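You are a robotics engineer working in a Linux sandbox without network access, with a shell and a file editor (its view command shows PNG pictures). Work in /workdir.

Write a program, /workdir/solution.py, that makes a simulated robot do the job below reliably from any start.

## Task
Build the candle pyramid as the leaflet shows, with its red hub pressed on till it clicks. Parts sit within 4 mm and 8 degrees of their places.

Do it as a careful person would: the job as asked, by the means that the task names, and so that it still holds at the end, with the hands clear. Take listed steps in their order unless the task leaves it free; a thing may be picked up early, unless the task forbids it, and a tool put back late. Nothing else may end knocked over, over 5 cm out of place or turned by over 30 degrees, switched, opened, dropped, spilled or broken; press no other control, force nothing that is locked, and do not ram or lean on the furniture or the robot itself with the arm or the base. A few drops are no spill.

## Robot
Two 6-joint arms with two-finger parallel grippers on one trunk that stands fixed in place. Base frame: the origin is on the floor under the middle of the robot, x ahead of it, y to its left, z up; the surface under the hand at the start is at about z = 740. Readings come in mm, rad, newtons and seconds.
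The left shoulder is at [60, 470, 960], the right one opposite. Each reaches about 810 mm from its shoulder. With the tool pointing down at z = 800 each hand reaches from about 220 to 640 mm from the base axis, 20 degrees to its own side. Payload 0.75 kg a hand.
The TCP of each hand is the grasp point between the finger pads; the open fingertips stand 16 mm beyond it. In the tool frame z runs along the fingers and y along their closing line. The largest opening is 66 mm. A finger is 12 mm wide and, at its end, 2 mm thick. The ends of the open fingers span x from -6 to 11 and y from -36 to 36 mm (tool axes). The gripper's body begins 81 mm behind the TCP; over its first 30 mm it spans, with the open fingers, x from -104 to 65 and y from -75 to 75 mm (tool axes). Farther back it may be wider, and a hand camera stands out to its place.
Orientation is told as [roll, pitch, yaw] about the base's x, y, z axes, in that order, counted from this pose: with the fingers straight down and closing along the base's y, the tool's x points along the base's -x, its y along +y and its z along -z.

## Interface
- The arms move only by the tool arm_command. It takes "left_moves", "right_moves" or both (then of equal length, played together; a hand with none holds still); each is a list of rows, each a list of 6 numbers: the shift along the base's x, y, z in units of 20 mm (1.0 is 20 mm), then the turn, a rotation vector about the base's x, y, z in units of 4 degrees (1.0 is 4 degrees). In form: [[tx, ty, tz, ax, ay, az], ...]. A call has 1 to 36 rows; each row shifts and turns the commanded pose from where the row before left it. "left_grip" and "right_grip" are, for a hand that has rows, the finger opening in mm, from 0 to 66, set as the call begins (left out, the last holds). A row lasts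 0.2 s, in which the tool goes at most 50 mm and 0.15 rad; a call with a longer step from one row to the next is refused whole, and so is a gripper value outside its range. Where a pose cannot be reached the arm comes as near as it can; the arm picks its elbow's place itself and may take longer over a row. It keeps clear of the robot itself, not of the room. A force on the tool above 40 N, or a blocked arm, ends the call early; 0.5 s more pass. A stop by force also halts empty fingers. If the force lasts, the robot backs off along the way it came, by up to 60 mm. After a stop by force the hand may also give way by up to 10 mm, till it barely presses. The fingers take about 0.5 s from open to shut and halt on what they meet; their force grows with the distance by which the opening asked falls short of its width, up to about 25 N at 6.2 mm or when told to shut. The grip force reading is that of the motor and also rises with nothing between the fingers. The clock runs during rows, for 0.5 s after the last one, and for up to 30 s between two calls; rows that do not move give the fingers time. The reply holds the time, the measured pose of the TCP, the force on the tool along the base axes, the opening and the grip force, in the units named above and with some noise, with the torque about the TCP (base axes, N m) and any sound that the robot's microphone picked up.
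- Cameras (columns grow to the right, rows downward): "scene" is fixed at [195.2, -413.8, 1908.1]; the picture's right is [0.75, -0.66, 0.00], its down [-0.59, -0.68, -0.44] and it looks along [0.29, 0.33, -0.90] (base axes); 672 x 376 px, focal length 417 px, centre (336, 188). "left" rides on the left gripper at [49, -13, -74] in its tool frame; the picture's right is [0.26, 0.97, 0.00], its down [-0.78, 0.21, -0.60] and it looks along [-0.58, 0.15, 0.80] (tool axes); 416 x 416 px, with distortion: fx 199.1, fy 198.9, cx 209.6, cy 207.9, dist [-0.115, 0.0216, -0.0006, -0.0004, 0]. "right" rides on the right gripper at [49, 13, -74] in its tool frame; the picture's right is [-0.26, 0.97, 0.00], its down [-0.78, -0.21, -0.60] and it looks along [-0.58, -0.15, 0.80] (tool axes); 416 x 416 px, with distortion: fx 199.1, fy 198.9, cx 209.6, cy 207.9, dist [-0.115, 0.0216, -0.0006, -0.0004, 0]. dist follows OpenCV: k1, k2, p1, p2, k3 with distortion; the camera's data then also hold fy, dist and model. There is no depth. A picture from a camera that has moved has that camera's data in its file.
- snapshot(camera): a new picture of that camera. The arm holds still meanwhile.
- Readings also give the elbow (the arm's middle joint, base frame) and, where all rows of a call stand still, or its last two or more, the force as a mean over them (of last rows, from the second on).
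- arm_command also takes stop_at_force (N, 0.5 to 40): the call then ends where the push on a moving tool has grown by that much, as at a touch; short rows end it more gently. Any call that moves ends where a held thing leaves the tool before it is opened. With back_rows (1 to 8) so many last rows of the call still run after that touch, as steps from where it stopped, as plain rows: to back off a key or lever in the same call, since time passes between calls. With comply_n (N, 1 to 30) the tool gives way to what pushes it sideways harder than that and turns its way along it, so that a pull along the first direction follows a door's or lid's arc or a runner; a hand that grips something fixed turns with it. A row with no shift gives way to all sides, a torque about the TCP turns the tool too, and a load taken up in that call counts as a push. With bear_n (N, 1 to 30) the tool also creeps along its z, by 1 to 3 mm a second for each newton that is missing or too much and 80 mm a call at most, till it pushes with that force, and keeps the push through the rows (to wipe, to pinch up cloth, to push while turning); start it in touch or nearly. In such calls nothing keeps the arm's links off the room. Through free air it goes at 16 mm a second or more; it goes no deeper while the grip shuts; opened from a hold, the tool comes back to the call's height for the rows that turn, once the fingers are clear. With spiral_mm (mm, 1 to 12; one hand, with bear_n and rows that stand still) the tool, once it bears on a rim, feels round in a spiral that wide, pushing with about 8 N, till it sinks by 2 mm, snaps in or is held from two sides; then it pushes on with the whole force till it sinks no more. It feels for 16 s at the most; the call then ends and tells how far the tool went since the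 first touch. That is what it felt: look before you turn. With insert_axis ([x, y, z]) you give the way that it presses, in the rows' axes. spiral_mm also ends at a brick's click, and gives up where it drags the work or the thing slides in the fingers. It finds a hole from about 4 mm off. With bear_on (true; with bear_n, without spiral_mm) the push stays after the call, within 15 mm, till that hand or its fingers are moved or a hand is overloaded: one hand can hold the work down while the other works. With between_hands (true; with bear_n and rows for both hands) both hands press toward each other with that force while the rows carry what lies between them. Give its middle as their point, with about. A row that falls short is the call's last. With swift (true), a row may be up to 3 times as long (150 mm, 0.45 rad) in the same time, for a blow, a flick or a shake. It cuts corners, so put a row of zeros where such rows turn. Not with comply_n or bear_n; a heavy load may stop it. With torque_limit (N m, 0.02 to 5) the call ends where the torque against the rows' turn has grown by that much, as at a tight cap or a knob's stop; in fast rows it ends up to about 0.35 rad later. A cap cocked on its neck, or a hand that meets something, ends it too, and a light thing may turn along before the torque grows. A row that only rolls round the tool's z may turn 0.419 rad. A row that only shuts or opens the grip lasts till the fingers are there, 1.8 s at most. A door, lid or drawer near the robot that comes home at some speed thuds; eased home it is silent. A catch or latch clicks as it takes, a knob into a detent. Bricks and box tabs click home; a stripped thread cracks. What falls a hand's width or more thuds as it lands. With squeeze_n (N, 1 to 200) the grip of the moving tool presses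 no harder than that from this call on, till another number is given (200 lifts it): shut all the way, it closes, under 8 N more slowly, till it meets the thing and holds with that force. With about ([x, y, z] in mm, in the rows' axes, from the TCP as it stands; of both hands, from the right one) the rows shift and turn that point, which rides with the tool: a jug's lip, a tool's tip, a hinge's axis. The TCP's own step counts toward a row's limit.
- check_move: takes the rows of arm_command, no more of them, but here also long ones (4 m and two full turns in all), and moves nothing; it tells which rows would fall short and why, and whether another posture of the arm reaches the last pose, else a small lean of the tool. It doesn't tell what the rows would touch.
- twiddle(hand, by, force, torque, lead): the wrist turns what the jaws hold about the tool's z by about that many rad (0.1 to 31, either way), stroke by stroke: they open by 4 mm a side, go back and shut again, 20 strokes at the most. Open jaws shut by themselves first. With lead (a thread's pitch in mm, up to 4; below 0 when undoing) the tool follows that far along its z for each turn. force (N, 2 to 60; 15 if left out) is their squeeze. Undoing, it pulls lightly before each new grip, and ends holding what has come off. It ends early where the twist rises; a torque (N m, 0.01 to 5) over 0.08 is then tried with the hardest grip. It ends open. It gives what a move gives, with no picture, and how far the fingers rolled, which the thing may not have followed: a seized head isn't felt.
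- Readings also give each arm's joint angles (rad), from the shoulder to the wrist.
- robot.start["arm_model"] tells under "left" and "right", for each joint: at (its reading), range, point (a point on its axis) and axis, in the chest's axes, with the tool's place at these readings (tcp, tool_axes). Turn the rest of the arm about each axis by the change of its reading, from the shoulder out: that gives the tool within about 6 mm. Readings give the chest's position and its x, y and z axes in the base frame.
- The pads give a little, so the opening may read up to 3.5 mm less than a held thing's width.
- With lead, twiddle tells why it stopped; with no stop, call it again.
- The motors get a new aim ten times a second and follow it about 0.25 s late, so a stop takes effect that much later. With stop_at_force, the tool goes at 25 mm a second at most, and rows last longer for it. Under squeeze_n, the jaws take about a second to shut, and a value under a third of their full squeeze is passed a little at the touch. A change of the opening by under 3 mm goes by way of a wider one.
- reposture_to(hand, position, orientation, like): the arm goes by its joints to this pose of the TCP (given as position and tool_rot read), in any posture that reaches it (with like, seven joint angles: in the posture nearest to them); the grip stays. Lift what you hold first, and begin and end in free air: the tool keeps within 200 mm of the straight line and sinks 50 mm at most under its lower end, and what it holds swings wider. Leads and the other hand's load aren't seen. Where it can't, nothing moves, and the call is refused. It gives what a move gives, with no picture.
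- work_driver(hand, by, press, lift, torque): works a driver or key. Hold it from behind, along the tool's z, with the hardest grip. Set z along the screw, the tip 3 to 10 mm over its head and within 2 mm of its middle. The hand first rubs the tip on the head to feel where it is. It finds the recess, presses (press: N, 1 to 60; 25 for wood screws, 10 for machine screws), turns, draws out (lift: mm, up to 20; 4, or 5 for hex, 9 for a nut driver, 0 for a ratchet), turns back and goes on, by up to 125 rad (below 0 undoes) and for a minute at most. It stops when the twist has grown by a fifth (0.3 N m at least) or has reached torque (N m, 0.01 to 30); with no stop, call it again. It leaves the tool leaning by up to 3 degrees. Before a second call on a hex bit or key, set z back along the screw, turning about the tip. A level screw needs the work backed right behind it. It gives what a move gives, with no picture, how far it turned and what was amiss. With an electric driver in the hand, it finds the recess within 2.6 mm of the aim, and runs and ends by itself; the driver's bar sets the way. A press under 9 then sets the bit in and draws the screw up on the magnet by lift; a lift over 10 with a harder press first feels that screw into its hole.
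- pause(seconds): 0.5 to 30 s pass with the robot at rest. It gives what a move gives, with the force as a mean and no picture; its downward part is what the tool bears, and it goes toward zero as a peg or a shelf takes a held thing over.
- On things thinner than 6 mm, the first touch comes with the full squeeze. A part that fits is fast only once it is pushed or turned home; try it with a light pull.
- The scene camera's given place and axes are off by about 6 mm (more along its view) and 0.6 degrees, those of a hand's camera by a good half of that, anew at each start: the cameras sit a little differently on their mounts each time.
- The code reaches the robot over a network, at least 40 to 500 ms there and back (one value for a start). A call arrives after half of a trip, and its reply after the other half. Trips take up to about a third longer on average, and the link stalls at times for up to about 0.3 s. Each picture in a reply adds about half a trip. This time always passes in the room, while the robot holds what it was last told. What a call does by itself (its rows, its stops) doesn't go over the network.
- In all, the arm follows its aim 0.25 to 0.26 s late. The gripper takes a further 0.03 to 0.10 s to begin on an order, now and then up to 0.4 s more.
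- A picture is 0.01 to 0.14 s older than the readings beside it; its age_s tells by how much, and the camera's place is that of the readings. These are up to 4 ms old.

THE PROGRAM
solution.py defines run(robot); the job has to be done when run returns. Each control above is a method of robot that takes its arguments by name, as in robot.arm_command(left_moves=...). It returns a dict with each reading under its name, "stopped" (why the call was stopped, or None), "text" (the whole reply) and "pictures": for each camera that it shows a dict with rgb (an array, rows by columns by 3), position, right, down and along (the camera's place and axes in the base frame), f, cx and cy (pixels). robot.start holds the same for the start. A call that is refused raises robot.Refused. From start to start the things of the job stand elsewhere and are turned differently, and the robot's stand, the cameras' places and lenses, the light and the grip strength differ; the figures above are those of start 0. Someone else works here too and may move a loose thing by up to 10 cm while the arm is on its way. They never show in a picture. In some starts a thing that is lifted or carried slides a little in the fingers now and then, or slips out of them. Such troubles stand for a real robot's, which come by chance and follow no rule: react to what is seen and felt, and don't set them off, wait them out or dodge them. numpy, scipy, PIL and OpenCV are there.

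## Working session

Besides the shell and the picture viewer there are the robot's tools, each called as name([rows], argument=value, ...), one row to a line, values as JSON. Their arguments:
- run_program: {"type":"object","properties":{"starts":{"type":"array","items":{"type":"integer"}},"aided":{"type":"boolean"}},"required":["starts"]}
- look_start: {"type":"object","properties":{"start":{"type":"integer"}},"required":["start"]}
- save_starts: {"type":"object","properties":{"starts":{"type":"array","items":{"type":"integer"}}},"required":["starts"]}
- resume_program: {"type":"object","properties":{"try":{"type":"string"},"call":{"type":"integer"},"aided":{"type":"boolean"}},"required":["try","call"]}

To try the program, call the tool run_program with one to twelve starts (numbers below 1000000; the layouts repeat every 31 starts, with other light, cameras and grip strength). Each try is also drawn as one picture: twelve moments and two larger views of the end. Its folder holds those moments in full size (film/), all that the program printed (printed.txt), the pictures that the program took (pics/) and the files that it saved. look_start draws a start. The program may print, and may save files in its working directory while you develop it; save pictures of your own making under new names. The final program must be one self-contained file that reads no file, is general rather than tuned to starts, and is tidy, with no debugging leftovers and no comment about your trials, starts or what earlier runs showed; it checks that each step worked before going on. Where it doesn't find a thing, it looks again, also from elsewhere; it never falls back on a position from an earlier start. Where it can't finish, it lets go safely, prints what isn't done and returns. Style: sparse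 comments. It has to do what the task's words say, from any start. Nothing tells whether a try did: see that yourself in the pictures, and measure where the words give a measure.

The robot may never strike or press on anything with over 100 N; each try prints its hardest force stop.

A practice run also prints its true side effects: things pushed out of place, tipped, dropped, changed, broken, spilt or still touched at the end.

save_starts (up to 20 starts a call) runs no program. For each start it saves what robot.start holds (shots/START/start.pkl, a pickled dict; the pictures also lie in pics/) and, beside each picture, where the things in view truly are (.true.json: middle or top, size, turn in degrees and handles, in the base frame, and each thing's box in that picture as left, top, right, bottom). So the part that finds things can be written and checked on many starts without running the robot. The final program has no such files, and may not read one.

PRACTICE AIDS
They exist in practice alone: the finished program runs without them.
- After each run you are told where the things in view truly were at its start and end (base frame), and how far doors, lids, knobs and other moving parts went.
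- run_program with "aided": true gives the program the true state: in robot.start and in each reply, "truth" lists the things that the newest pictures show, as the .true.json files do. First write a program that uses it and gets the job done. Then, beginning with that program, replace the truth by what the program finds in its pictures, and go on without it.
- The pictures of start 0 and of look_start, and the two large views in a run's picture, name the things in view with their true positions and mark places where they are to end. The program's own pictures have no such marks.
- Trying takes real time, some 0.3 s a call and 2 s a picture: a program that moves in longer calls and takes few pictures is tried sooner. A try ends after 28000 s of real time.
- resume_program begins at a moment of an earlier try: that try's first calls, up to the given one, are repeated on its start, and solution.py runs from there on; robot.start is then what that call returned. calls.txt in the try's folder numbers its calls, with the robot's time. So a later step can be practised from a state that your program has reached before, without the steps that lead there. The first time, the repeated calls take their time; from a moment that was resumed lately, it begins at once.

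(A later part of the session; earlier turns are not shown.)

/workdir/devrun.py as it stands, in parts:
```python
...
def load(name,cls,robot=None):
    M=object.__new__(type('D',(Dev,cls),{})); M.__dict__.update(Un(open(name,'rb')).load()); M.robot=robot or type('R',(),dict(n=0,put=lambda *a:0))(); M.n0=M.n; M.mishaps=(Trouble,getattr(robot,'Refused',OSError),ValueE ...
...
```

View /workdir/v/b.png

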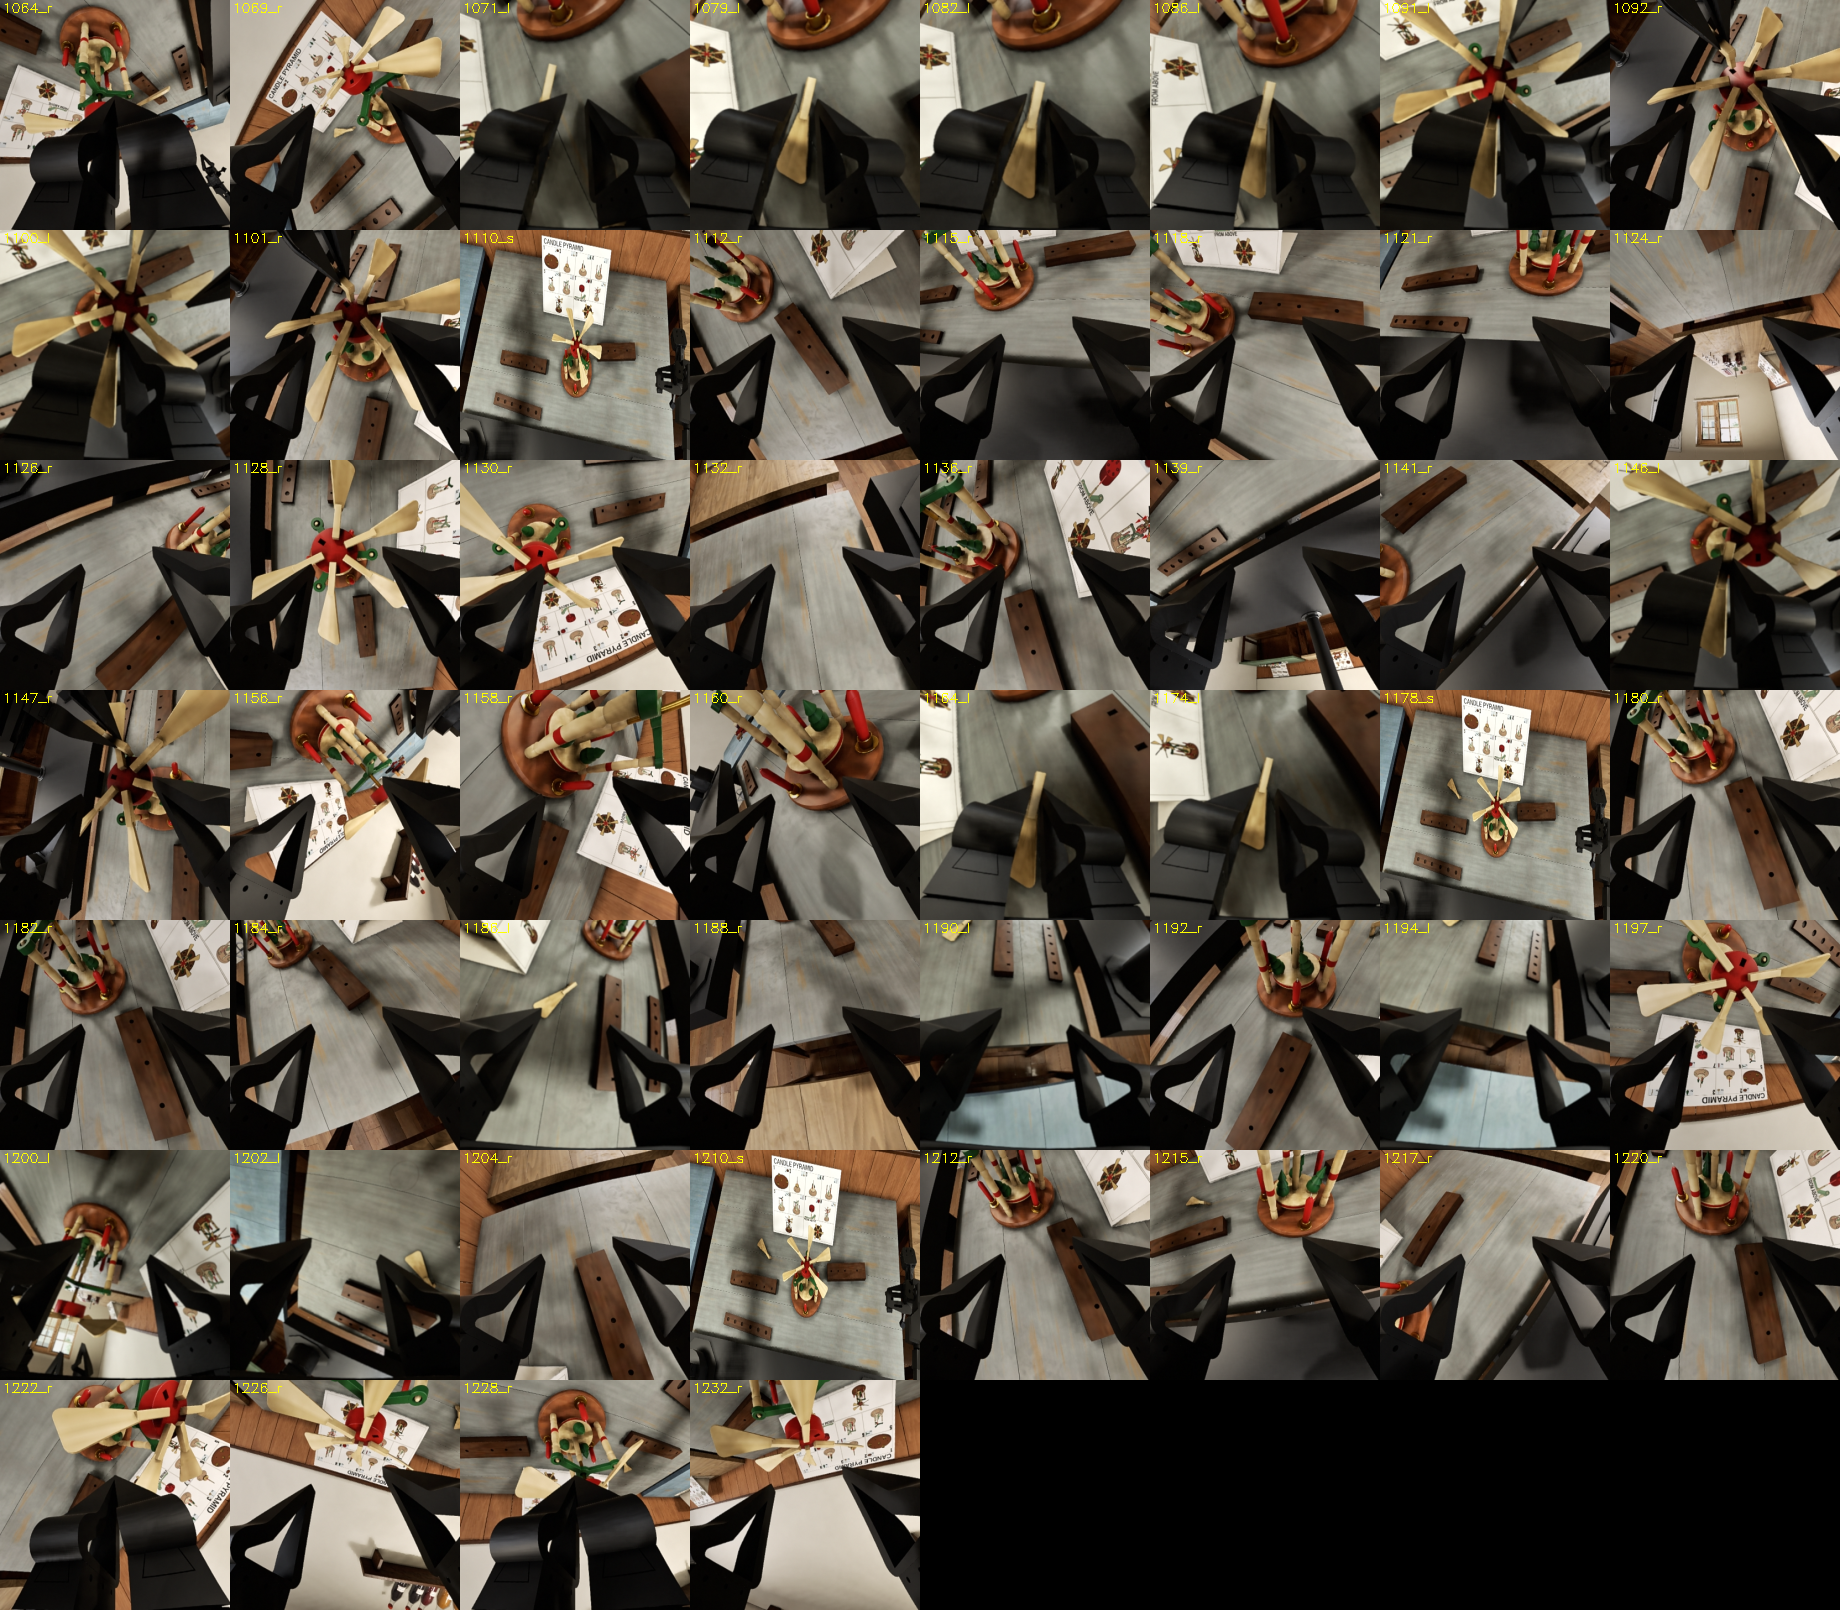

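```bash
cd /workdir && cat > sel.py <<'E'
"sel.py run size cols n n n ..."
import sys,glob,cv2,numpy as np,os
d=f'runs/{sys.argv[1]}/pics'; size,cols=int(sys.argv[2]),int(sys.argv[3]); ims=[]
for a in sys.argv[4:]:
    n,*c=a.split(':'); p=glob.glob(f'{d}/{int(n):03d}_*.png')[0]; im=cv2.imread(p)
    if c:
        x,y,r=map(int,c[0].split(',')); im=cv2.getRectSubPix(im,(2*r,2*r),(x,y))
    im=cv2.resize(im,(size,size),interpolation=cv2.INTER_CUBIC); im=(255*(im/255.)**0.7).astype(np.uint8); cv2.putText(im,n,(2,14),0,.55,(0,255,255),2); ims.append(im)
while len(ims)%cols: ims.append(ims[0]*0)
cv2.imwrite('v/a.png',np.vstack([np.hstack(ims[i:i+cols]) for i in range(0,len(ims),cols)]))
E
python sel.py 040_start461 400 4 293:200,130,110 515:200,130,110 558:170,120,110 596:170,100,110 725:190,90,110 739:190,90,110 981:90,110,90 1019:70,210,90 1053:70,210,90 1064:170,110,80 1115:150,70,70 1121:300,60,70 1156:190,110,80 1192:260,90,80 1215:265,80,80 1228:220,110,80; cp v/a.png v/b.png
```

```text
(no output)
```

View /workdir/v/b.png

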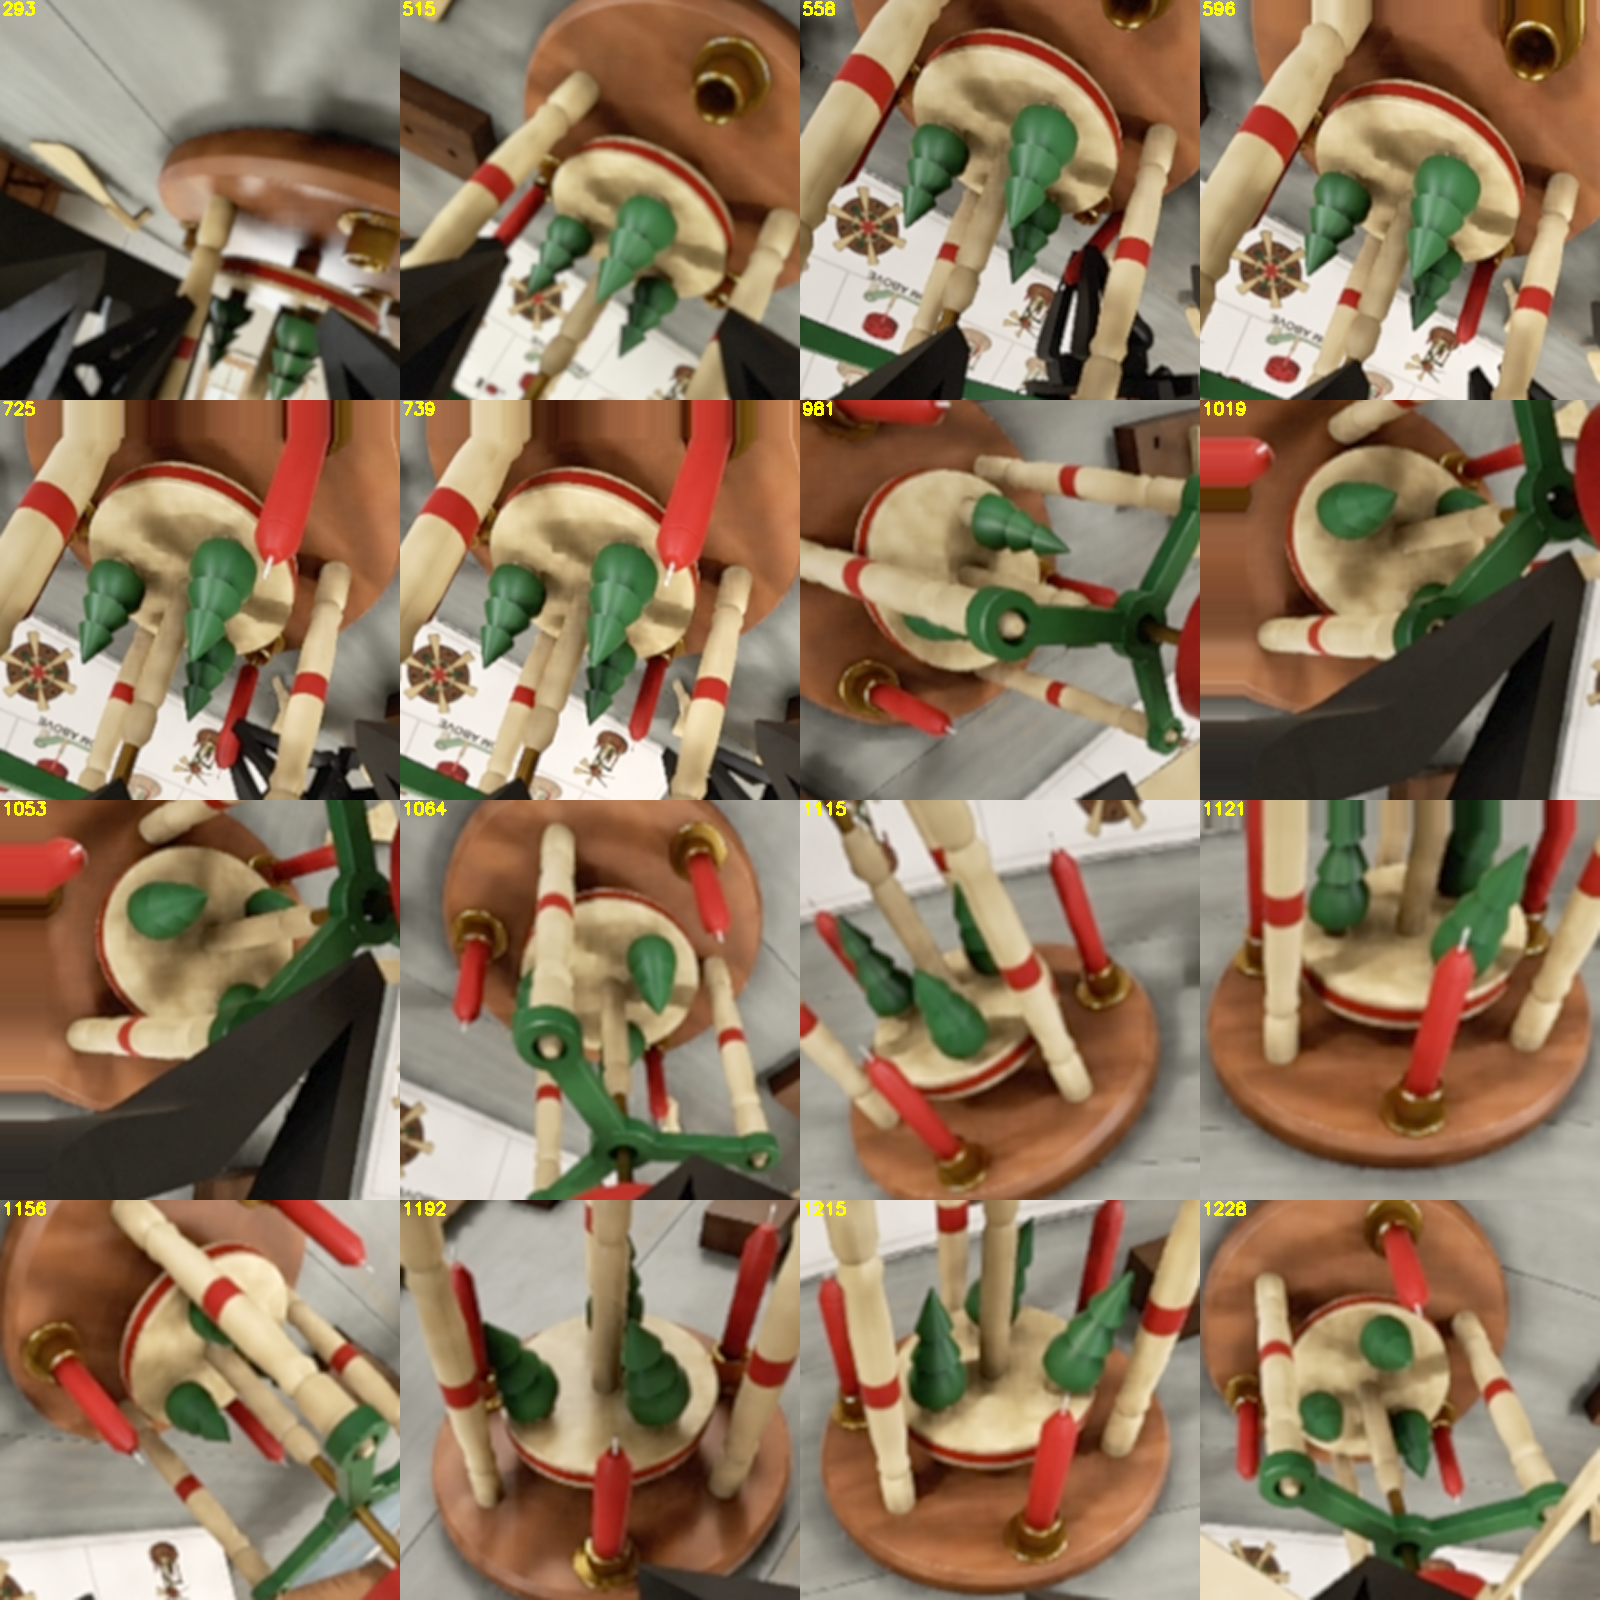

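```bash
cd /workdir && python pm.py 040_start461 886 1064 1 230 8 && cp v/a.png v/b.png; grep -n "TILT_LIMITS" -r src | head; sed -n 1,60p src/f_detect.py
```

```text
60
src/i_plan.py:49:TILT_LIMITS = dict(tree=9, pillar=3.5, yoke=5.5, candle=9, vane=9)
src/j_handle.py:40:        if body.kind not in TILT_LIMITS or self.covered(body) or body.reseatings > 2:
src/j_handle.py:43:        return off > 3.5 or body.local.tilt() > TILT_LIMITS[body.kind] * DEG


# ---------------------------------------------------------------- finding things

TABLE_AREA = vec(170, -780), vec(830, 660)


class Rest:
    """One way in which a kind of thing rests on the table, with a template to look for it."""

    def __init__(self, kind, shape, material, key, turn=None, lift=0.0, period=360, play=(0.3, 0.3), rare=False):
        self.kind, self.shape, self.material, self.period = kind, shape, material, period * DEG
        self.rare, self.on_table = rare, lift == 0
        R = np.eye(3) if turn is None else turn
        key = R @ vec(*key)
        self.pose = Pose((-key[0], -key[1], lift - (shape.corners @ R[2]).min()), R)
        self.cov = variances((7, 7, play[0]), (play[1], play[1], 10))
        self.height = TABLE_Z + self.pose.p[2] + key[2]
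        self.top = TABLE_Z + self.pose(shape.corners)[:, 2].max()

    @functools.cache
    def template(self, slant):
        """Outline points, outward normals and materials, as seen from +x at this angle from above."""
        R = tool_axes(np.pi, slant)
        centre = self.pose(self.shape.centre)
        view = Picture("", dict(rgb=np.zeros((600, 600, 3)), f=1000, cx=300, cy=300, position=centre - 1000 * R[:, 2],
                                right=R[:, 0], down=R[:, 1], along=R[:, 2]))
        outline = Outline(view, [(self.shape, self.pose)], 0)
        rim = np.flatnonzero(outline.outer == ANY)
        rim = rim[np.linspace(0, len(rim) - 1, 32).astype(int)]
        return self.pose(outline.points[rim]), outline.normals[rim] @ R[:, :2].T, outline.inner[rim]

    def match(self, pic, maps, spots, yaws, slant):
        """The best of these placings as rows (x, y, yaw, score)."""
        points, normals, materials = self.template(slant)
        probe = np.clip(self.shape.radius / 18, 4, 9)
        for stride, keep in ((4, 2500), (1, 400)):
            poses, score = Pose(spots, rot_z(yaws)), 0
            for m in set(materials[::stride]):
                some = np.flatnonzero(materials[::stride] == m) * stride
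                inner, outer = (pic.lookup(maps(m), poses(points[some] + way * probe * normals[some]), 0.3)
                                for way in (-1, 1))
                score = score + (inner - outer).sum(1) * stride / len(points)
            best = np.argsort(-score)[:keep]
            spots, yaws, score = spots[best], yaws[best], score[best]
        return np.column_stack([spots[:, :2], yaws, score])

    def candidates(self, pic, maps, count):
        """The likeliest poses, given a map of each material."""
        v, u = np.nonzero(maps(self.material) > 0.5)
        spots = pic.on_plane(np.stack([u, v], 1), self.height)
        spots = spots[((spots[:, :2] > TABLE_AREA[0]) & (spots[:, :2] < TABLE_AREA[1])).all(1)]
        farthest = pic.f[0] * (2 + self.shape.radius / 80 + 2 * (pic.name == "scene"))
        spots = spots[norm(spots - pic.pose.p, axis=1) < farthest]
        grain = 3.5 + self.shape.radius / 40
        cells = (spots[:, 0] // grain) * 1000 + spots[:, 1] // grain
        spots = spots[np.unique(cells, return_index=True)[1]] * (1, 1, 0) + EZ * TABLE_Z
        if not len(spots):
            return []
        if self.period:
```

View /workdir/v/b.png

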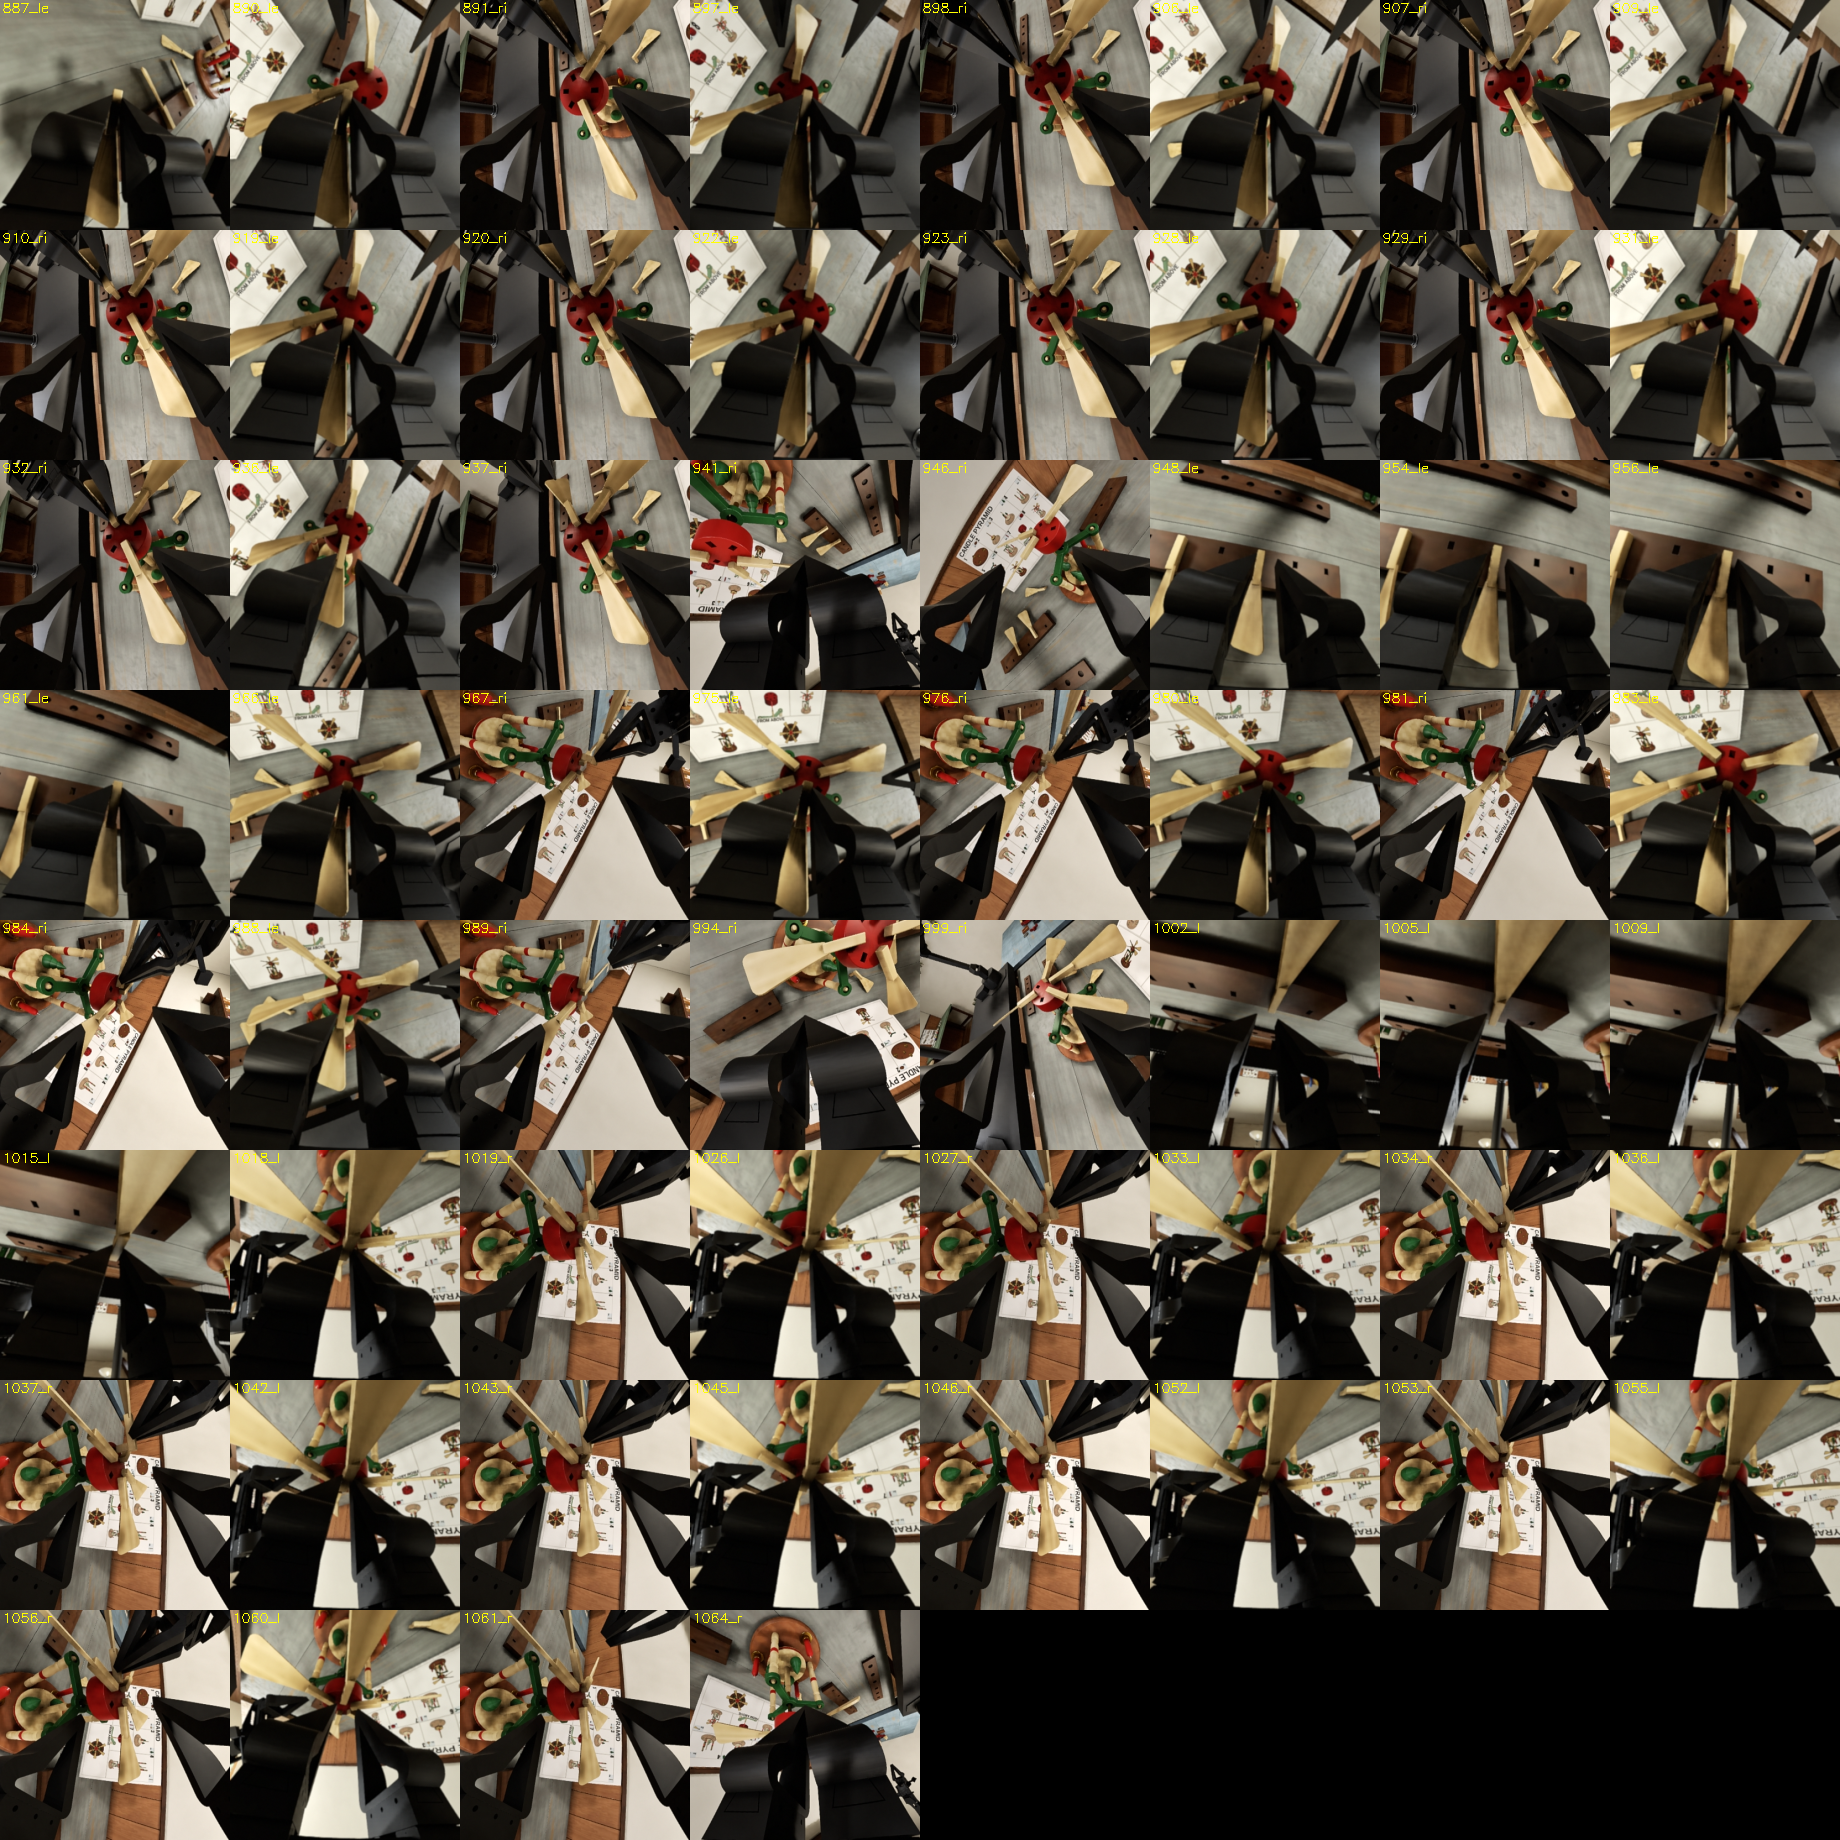

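```bash
cd /workdir && python sel.py 040_start461 560 3 1069 1091 1092 1092:215,200,70 1100 1101 1101:235,225,70 1112:70,90,70 1110:340,210,70; cp v/a.png v/b.png; python - <<'E'
import json,numpy as np
for n in ('1069_right','1091_left','1092_right','1100_left','1101_right'):
    d=json.load(open(f'/workdir/runs/040_start461/pics/{n}.json')); print(n,{k:(np.round(v,2).tolist() if not isinstance(v,str) else v) for k,v in d.items() if k in('position','along','time','age_s')})
E
```

```text
1069_right {'position': [273.0, -55.1, 1099.3], 'along': [0.63, 0.16, -0.76], 'age_s': 0.04}
1091_left {'position': [419.8, -57.3, 1119.8], 'along': [-0.2, -0.02, -0.98], 'age_s': 0.02}
1092_right {'position': [476.3, -161.2, 1115.0], 'along': [-0.32, 0.21, -0.93], 'age_s': 0.04}
1100_left {'position': [415.9, -50.1, 1106.0], 'along': [-0.21, -0.04, -0.98], 'age_s': 0.05}
1101_right {'position': [476.5, -160.5, 1115.4], 'along': [-0.32, 0.21, -0.93], 'age_s': 0.05}
```

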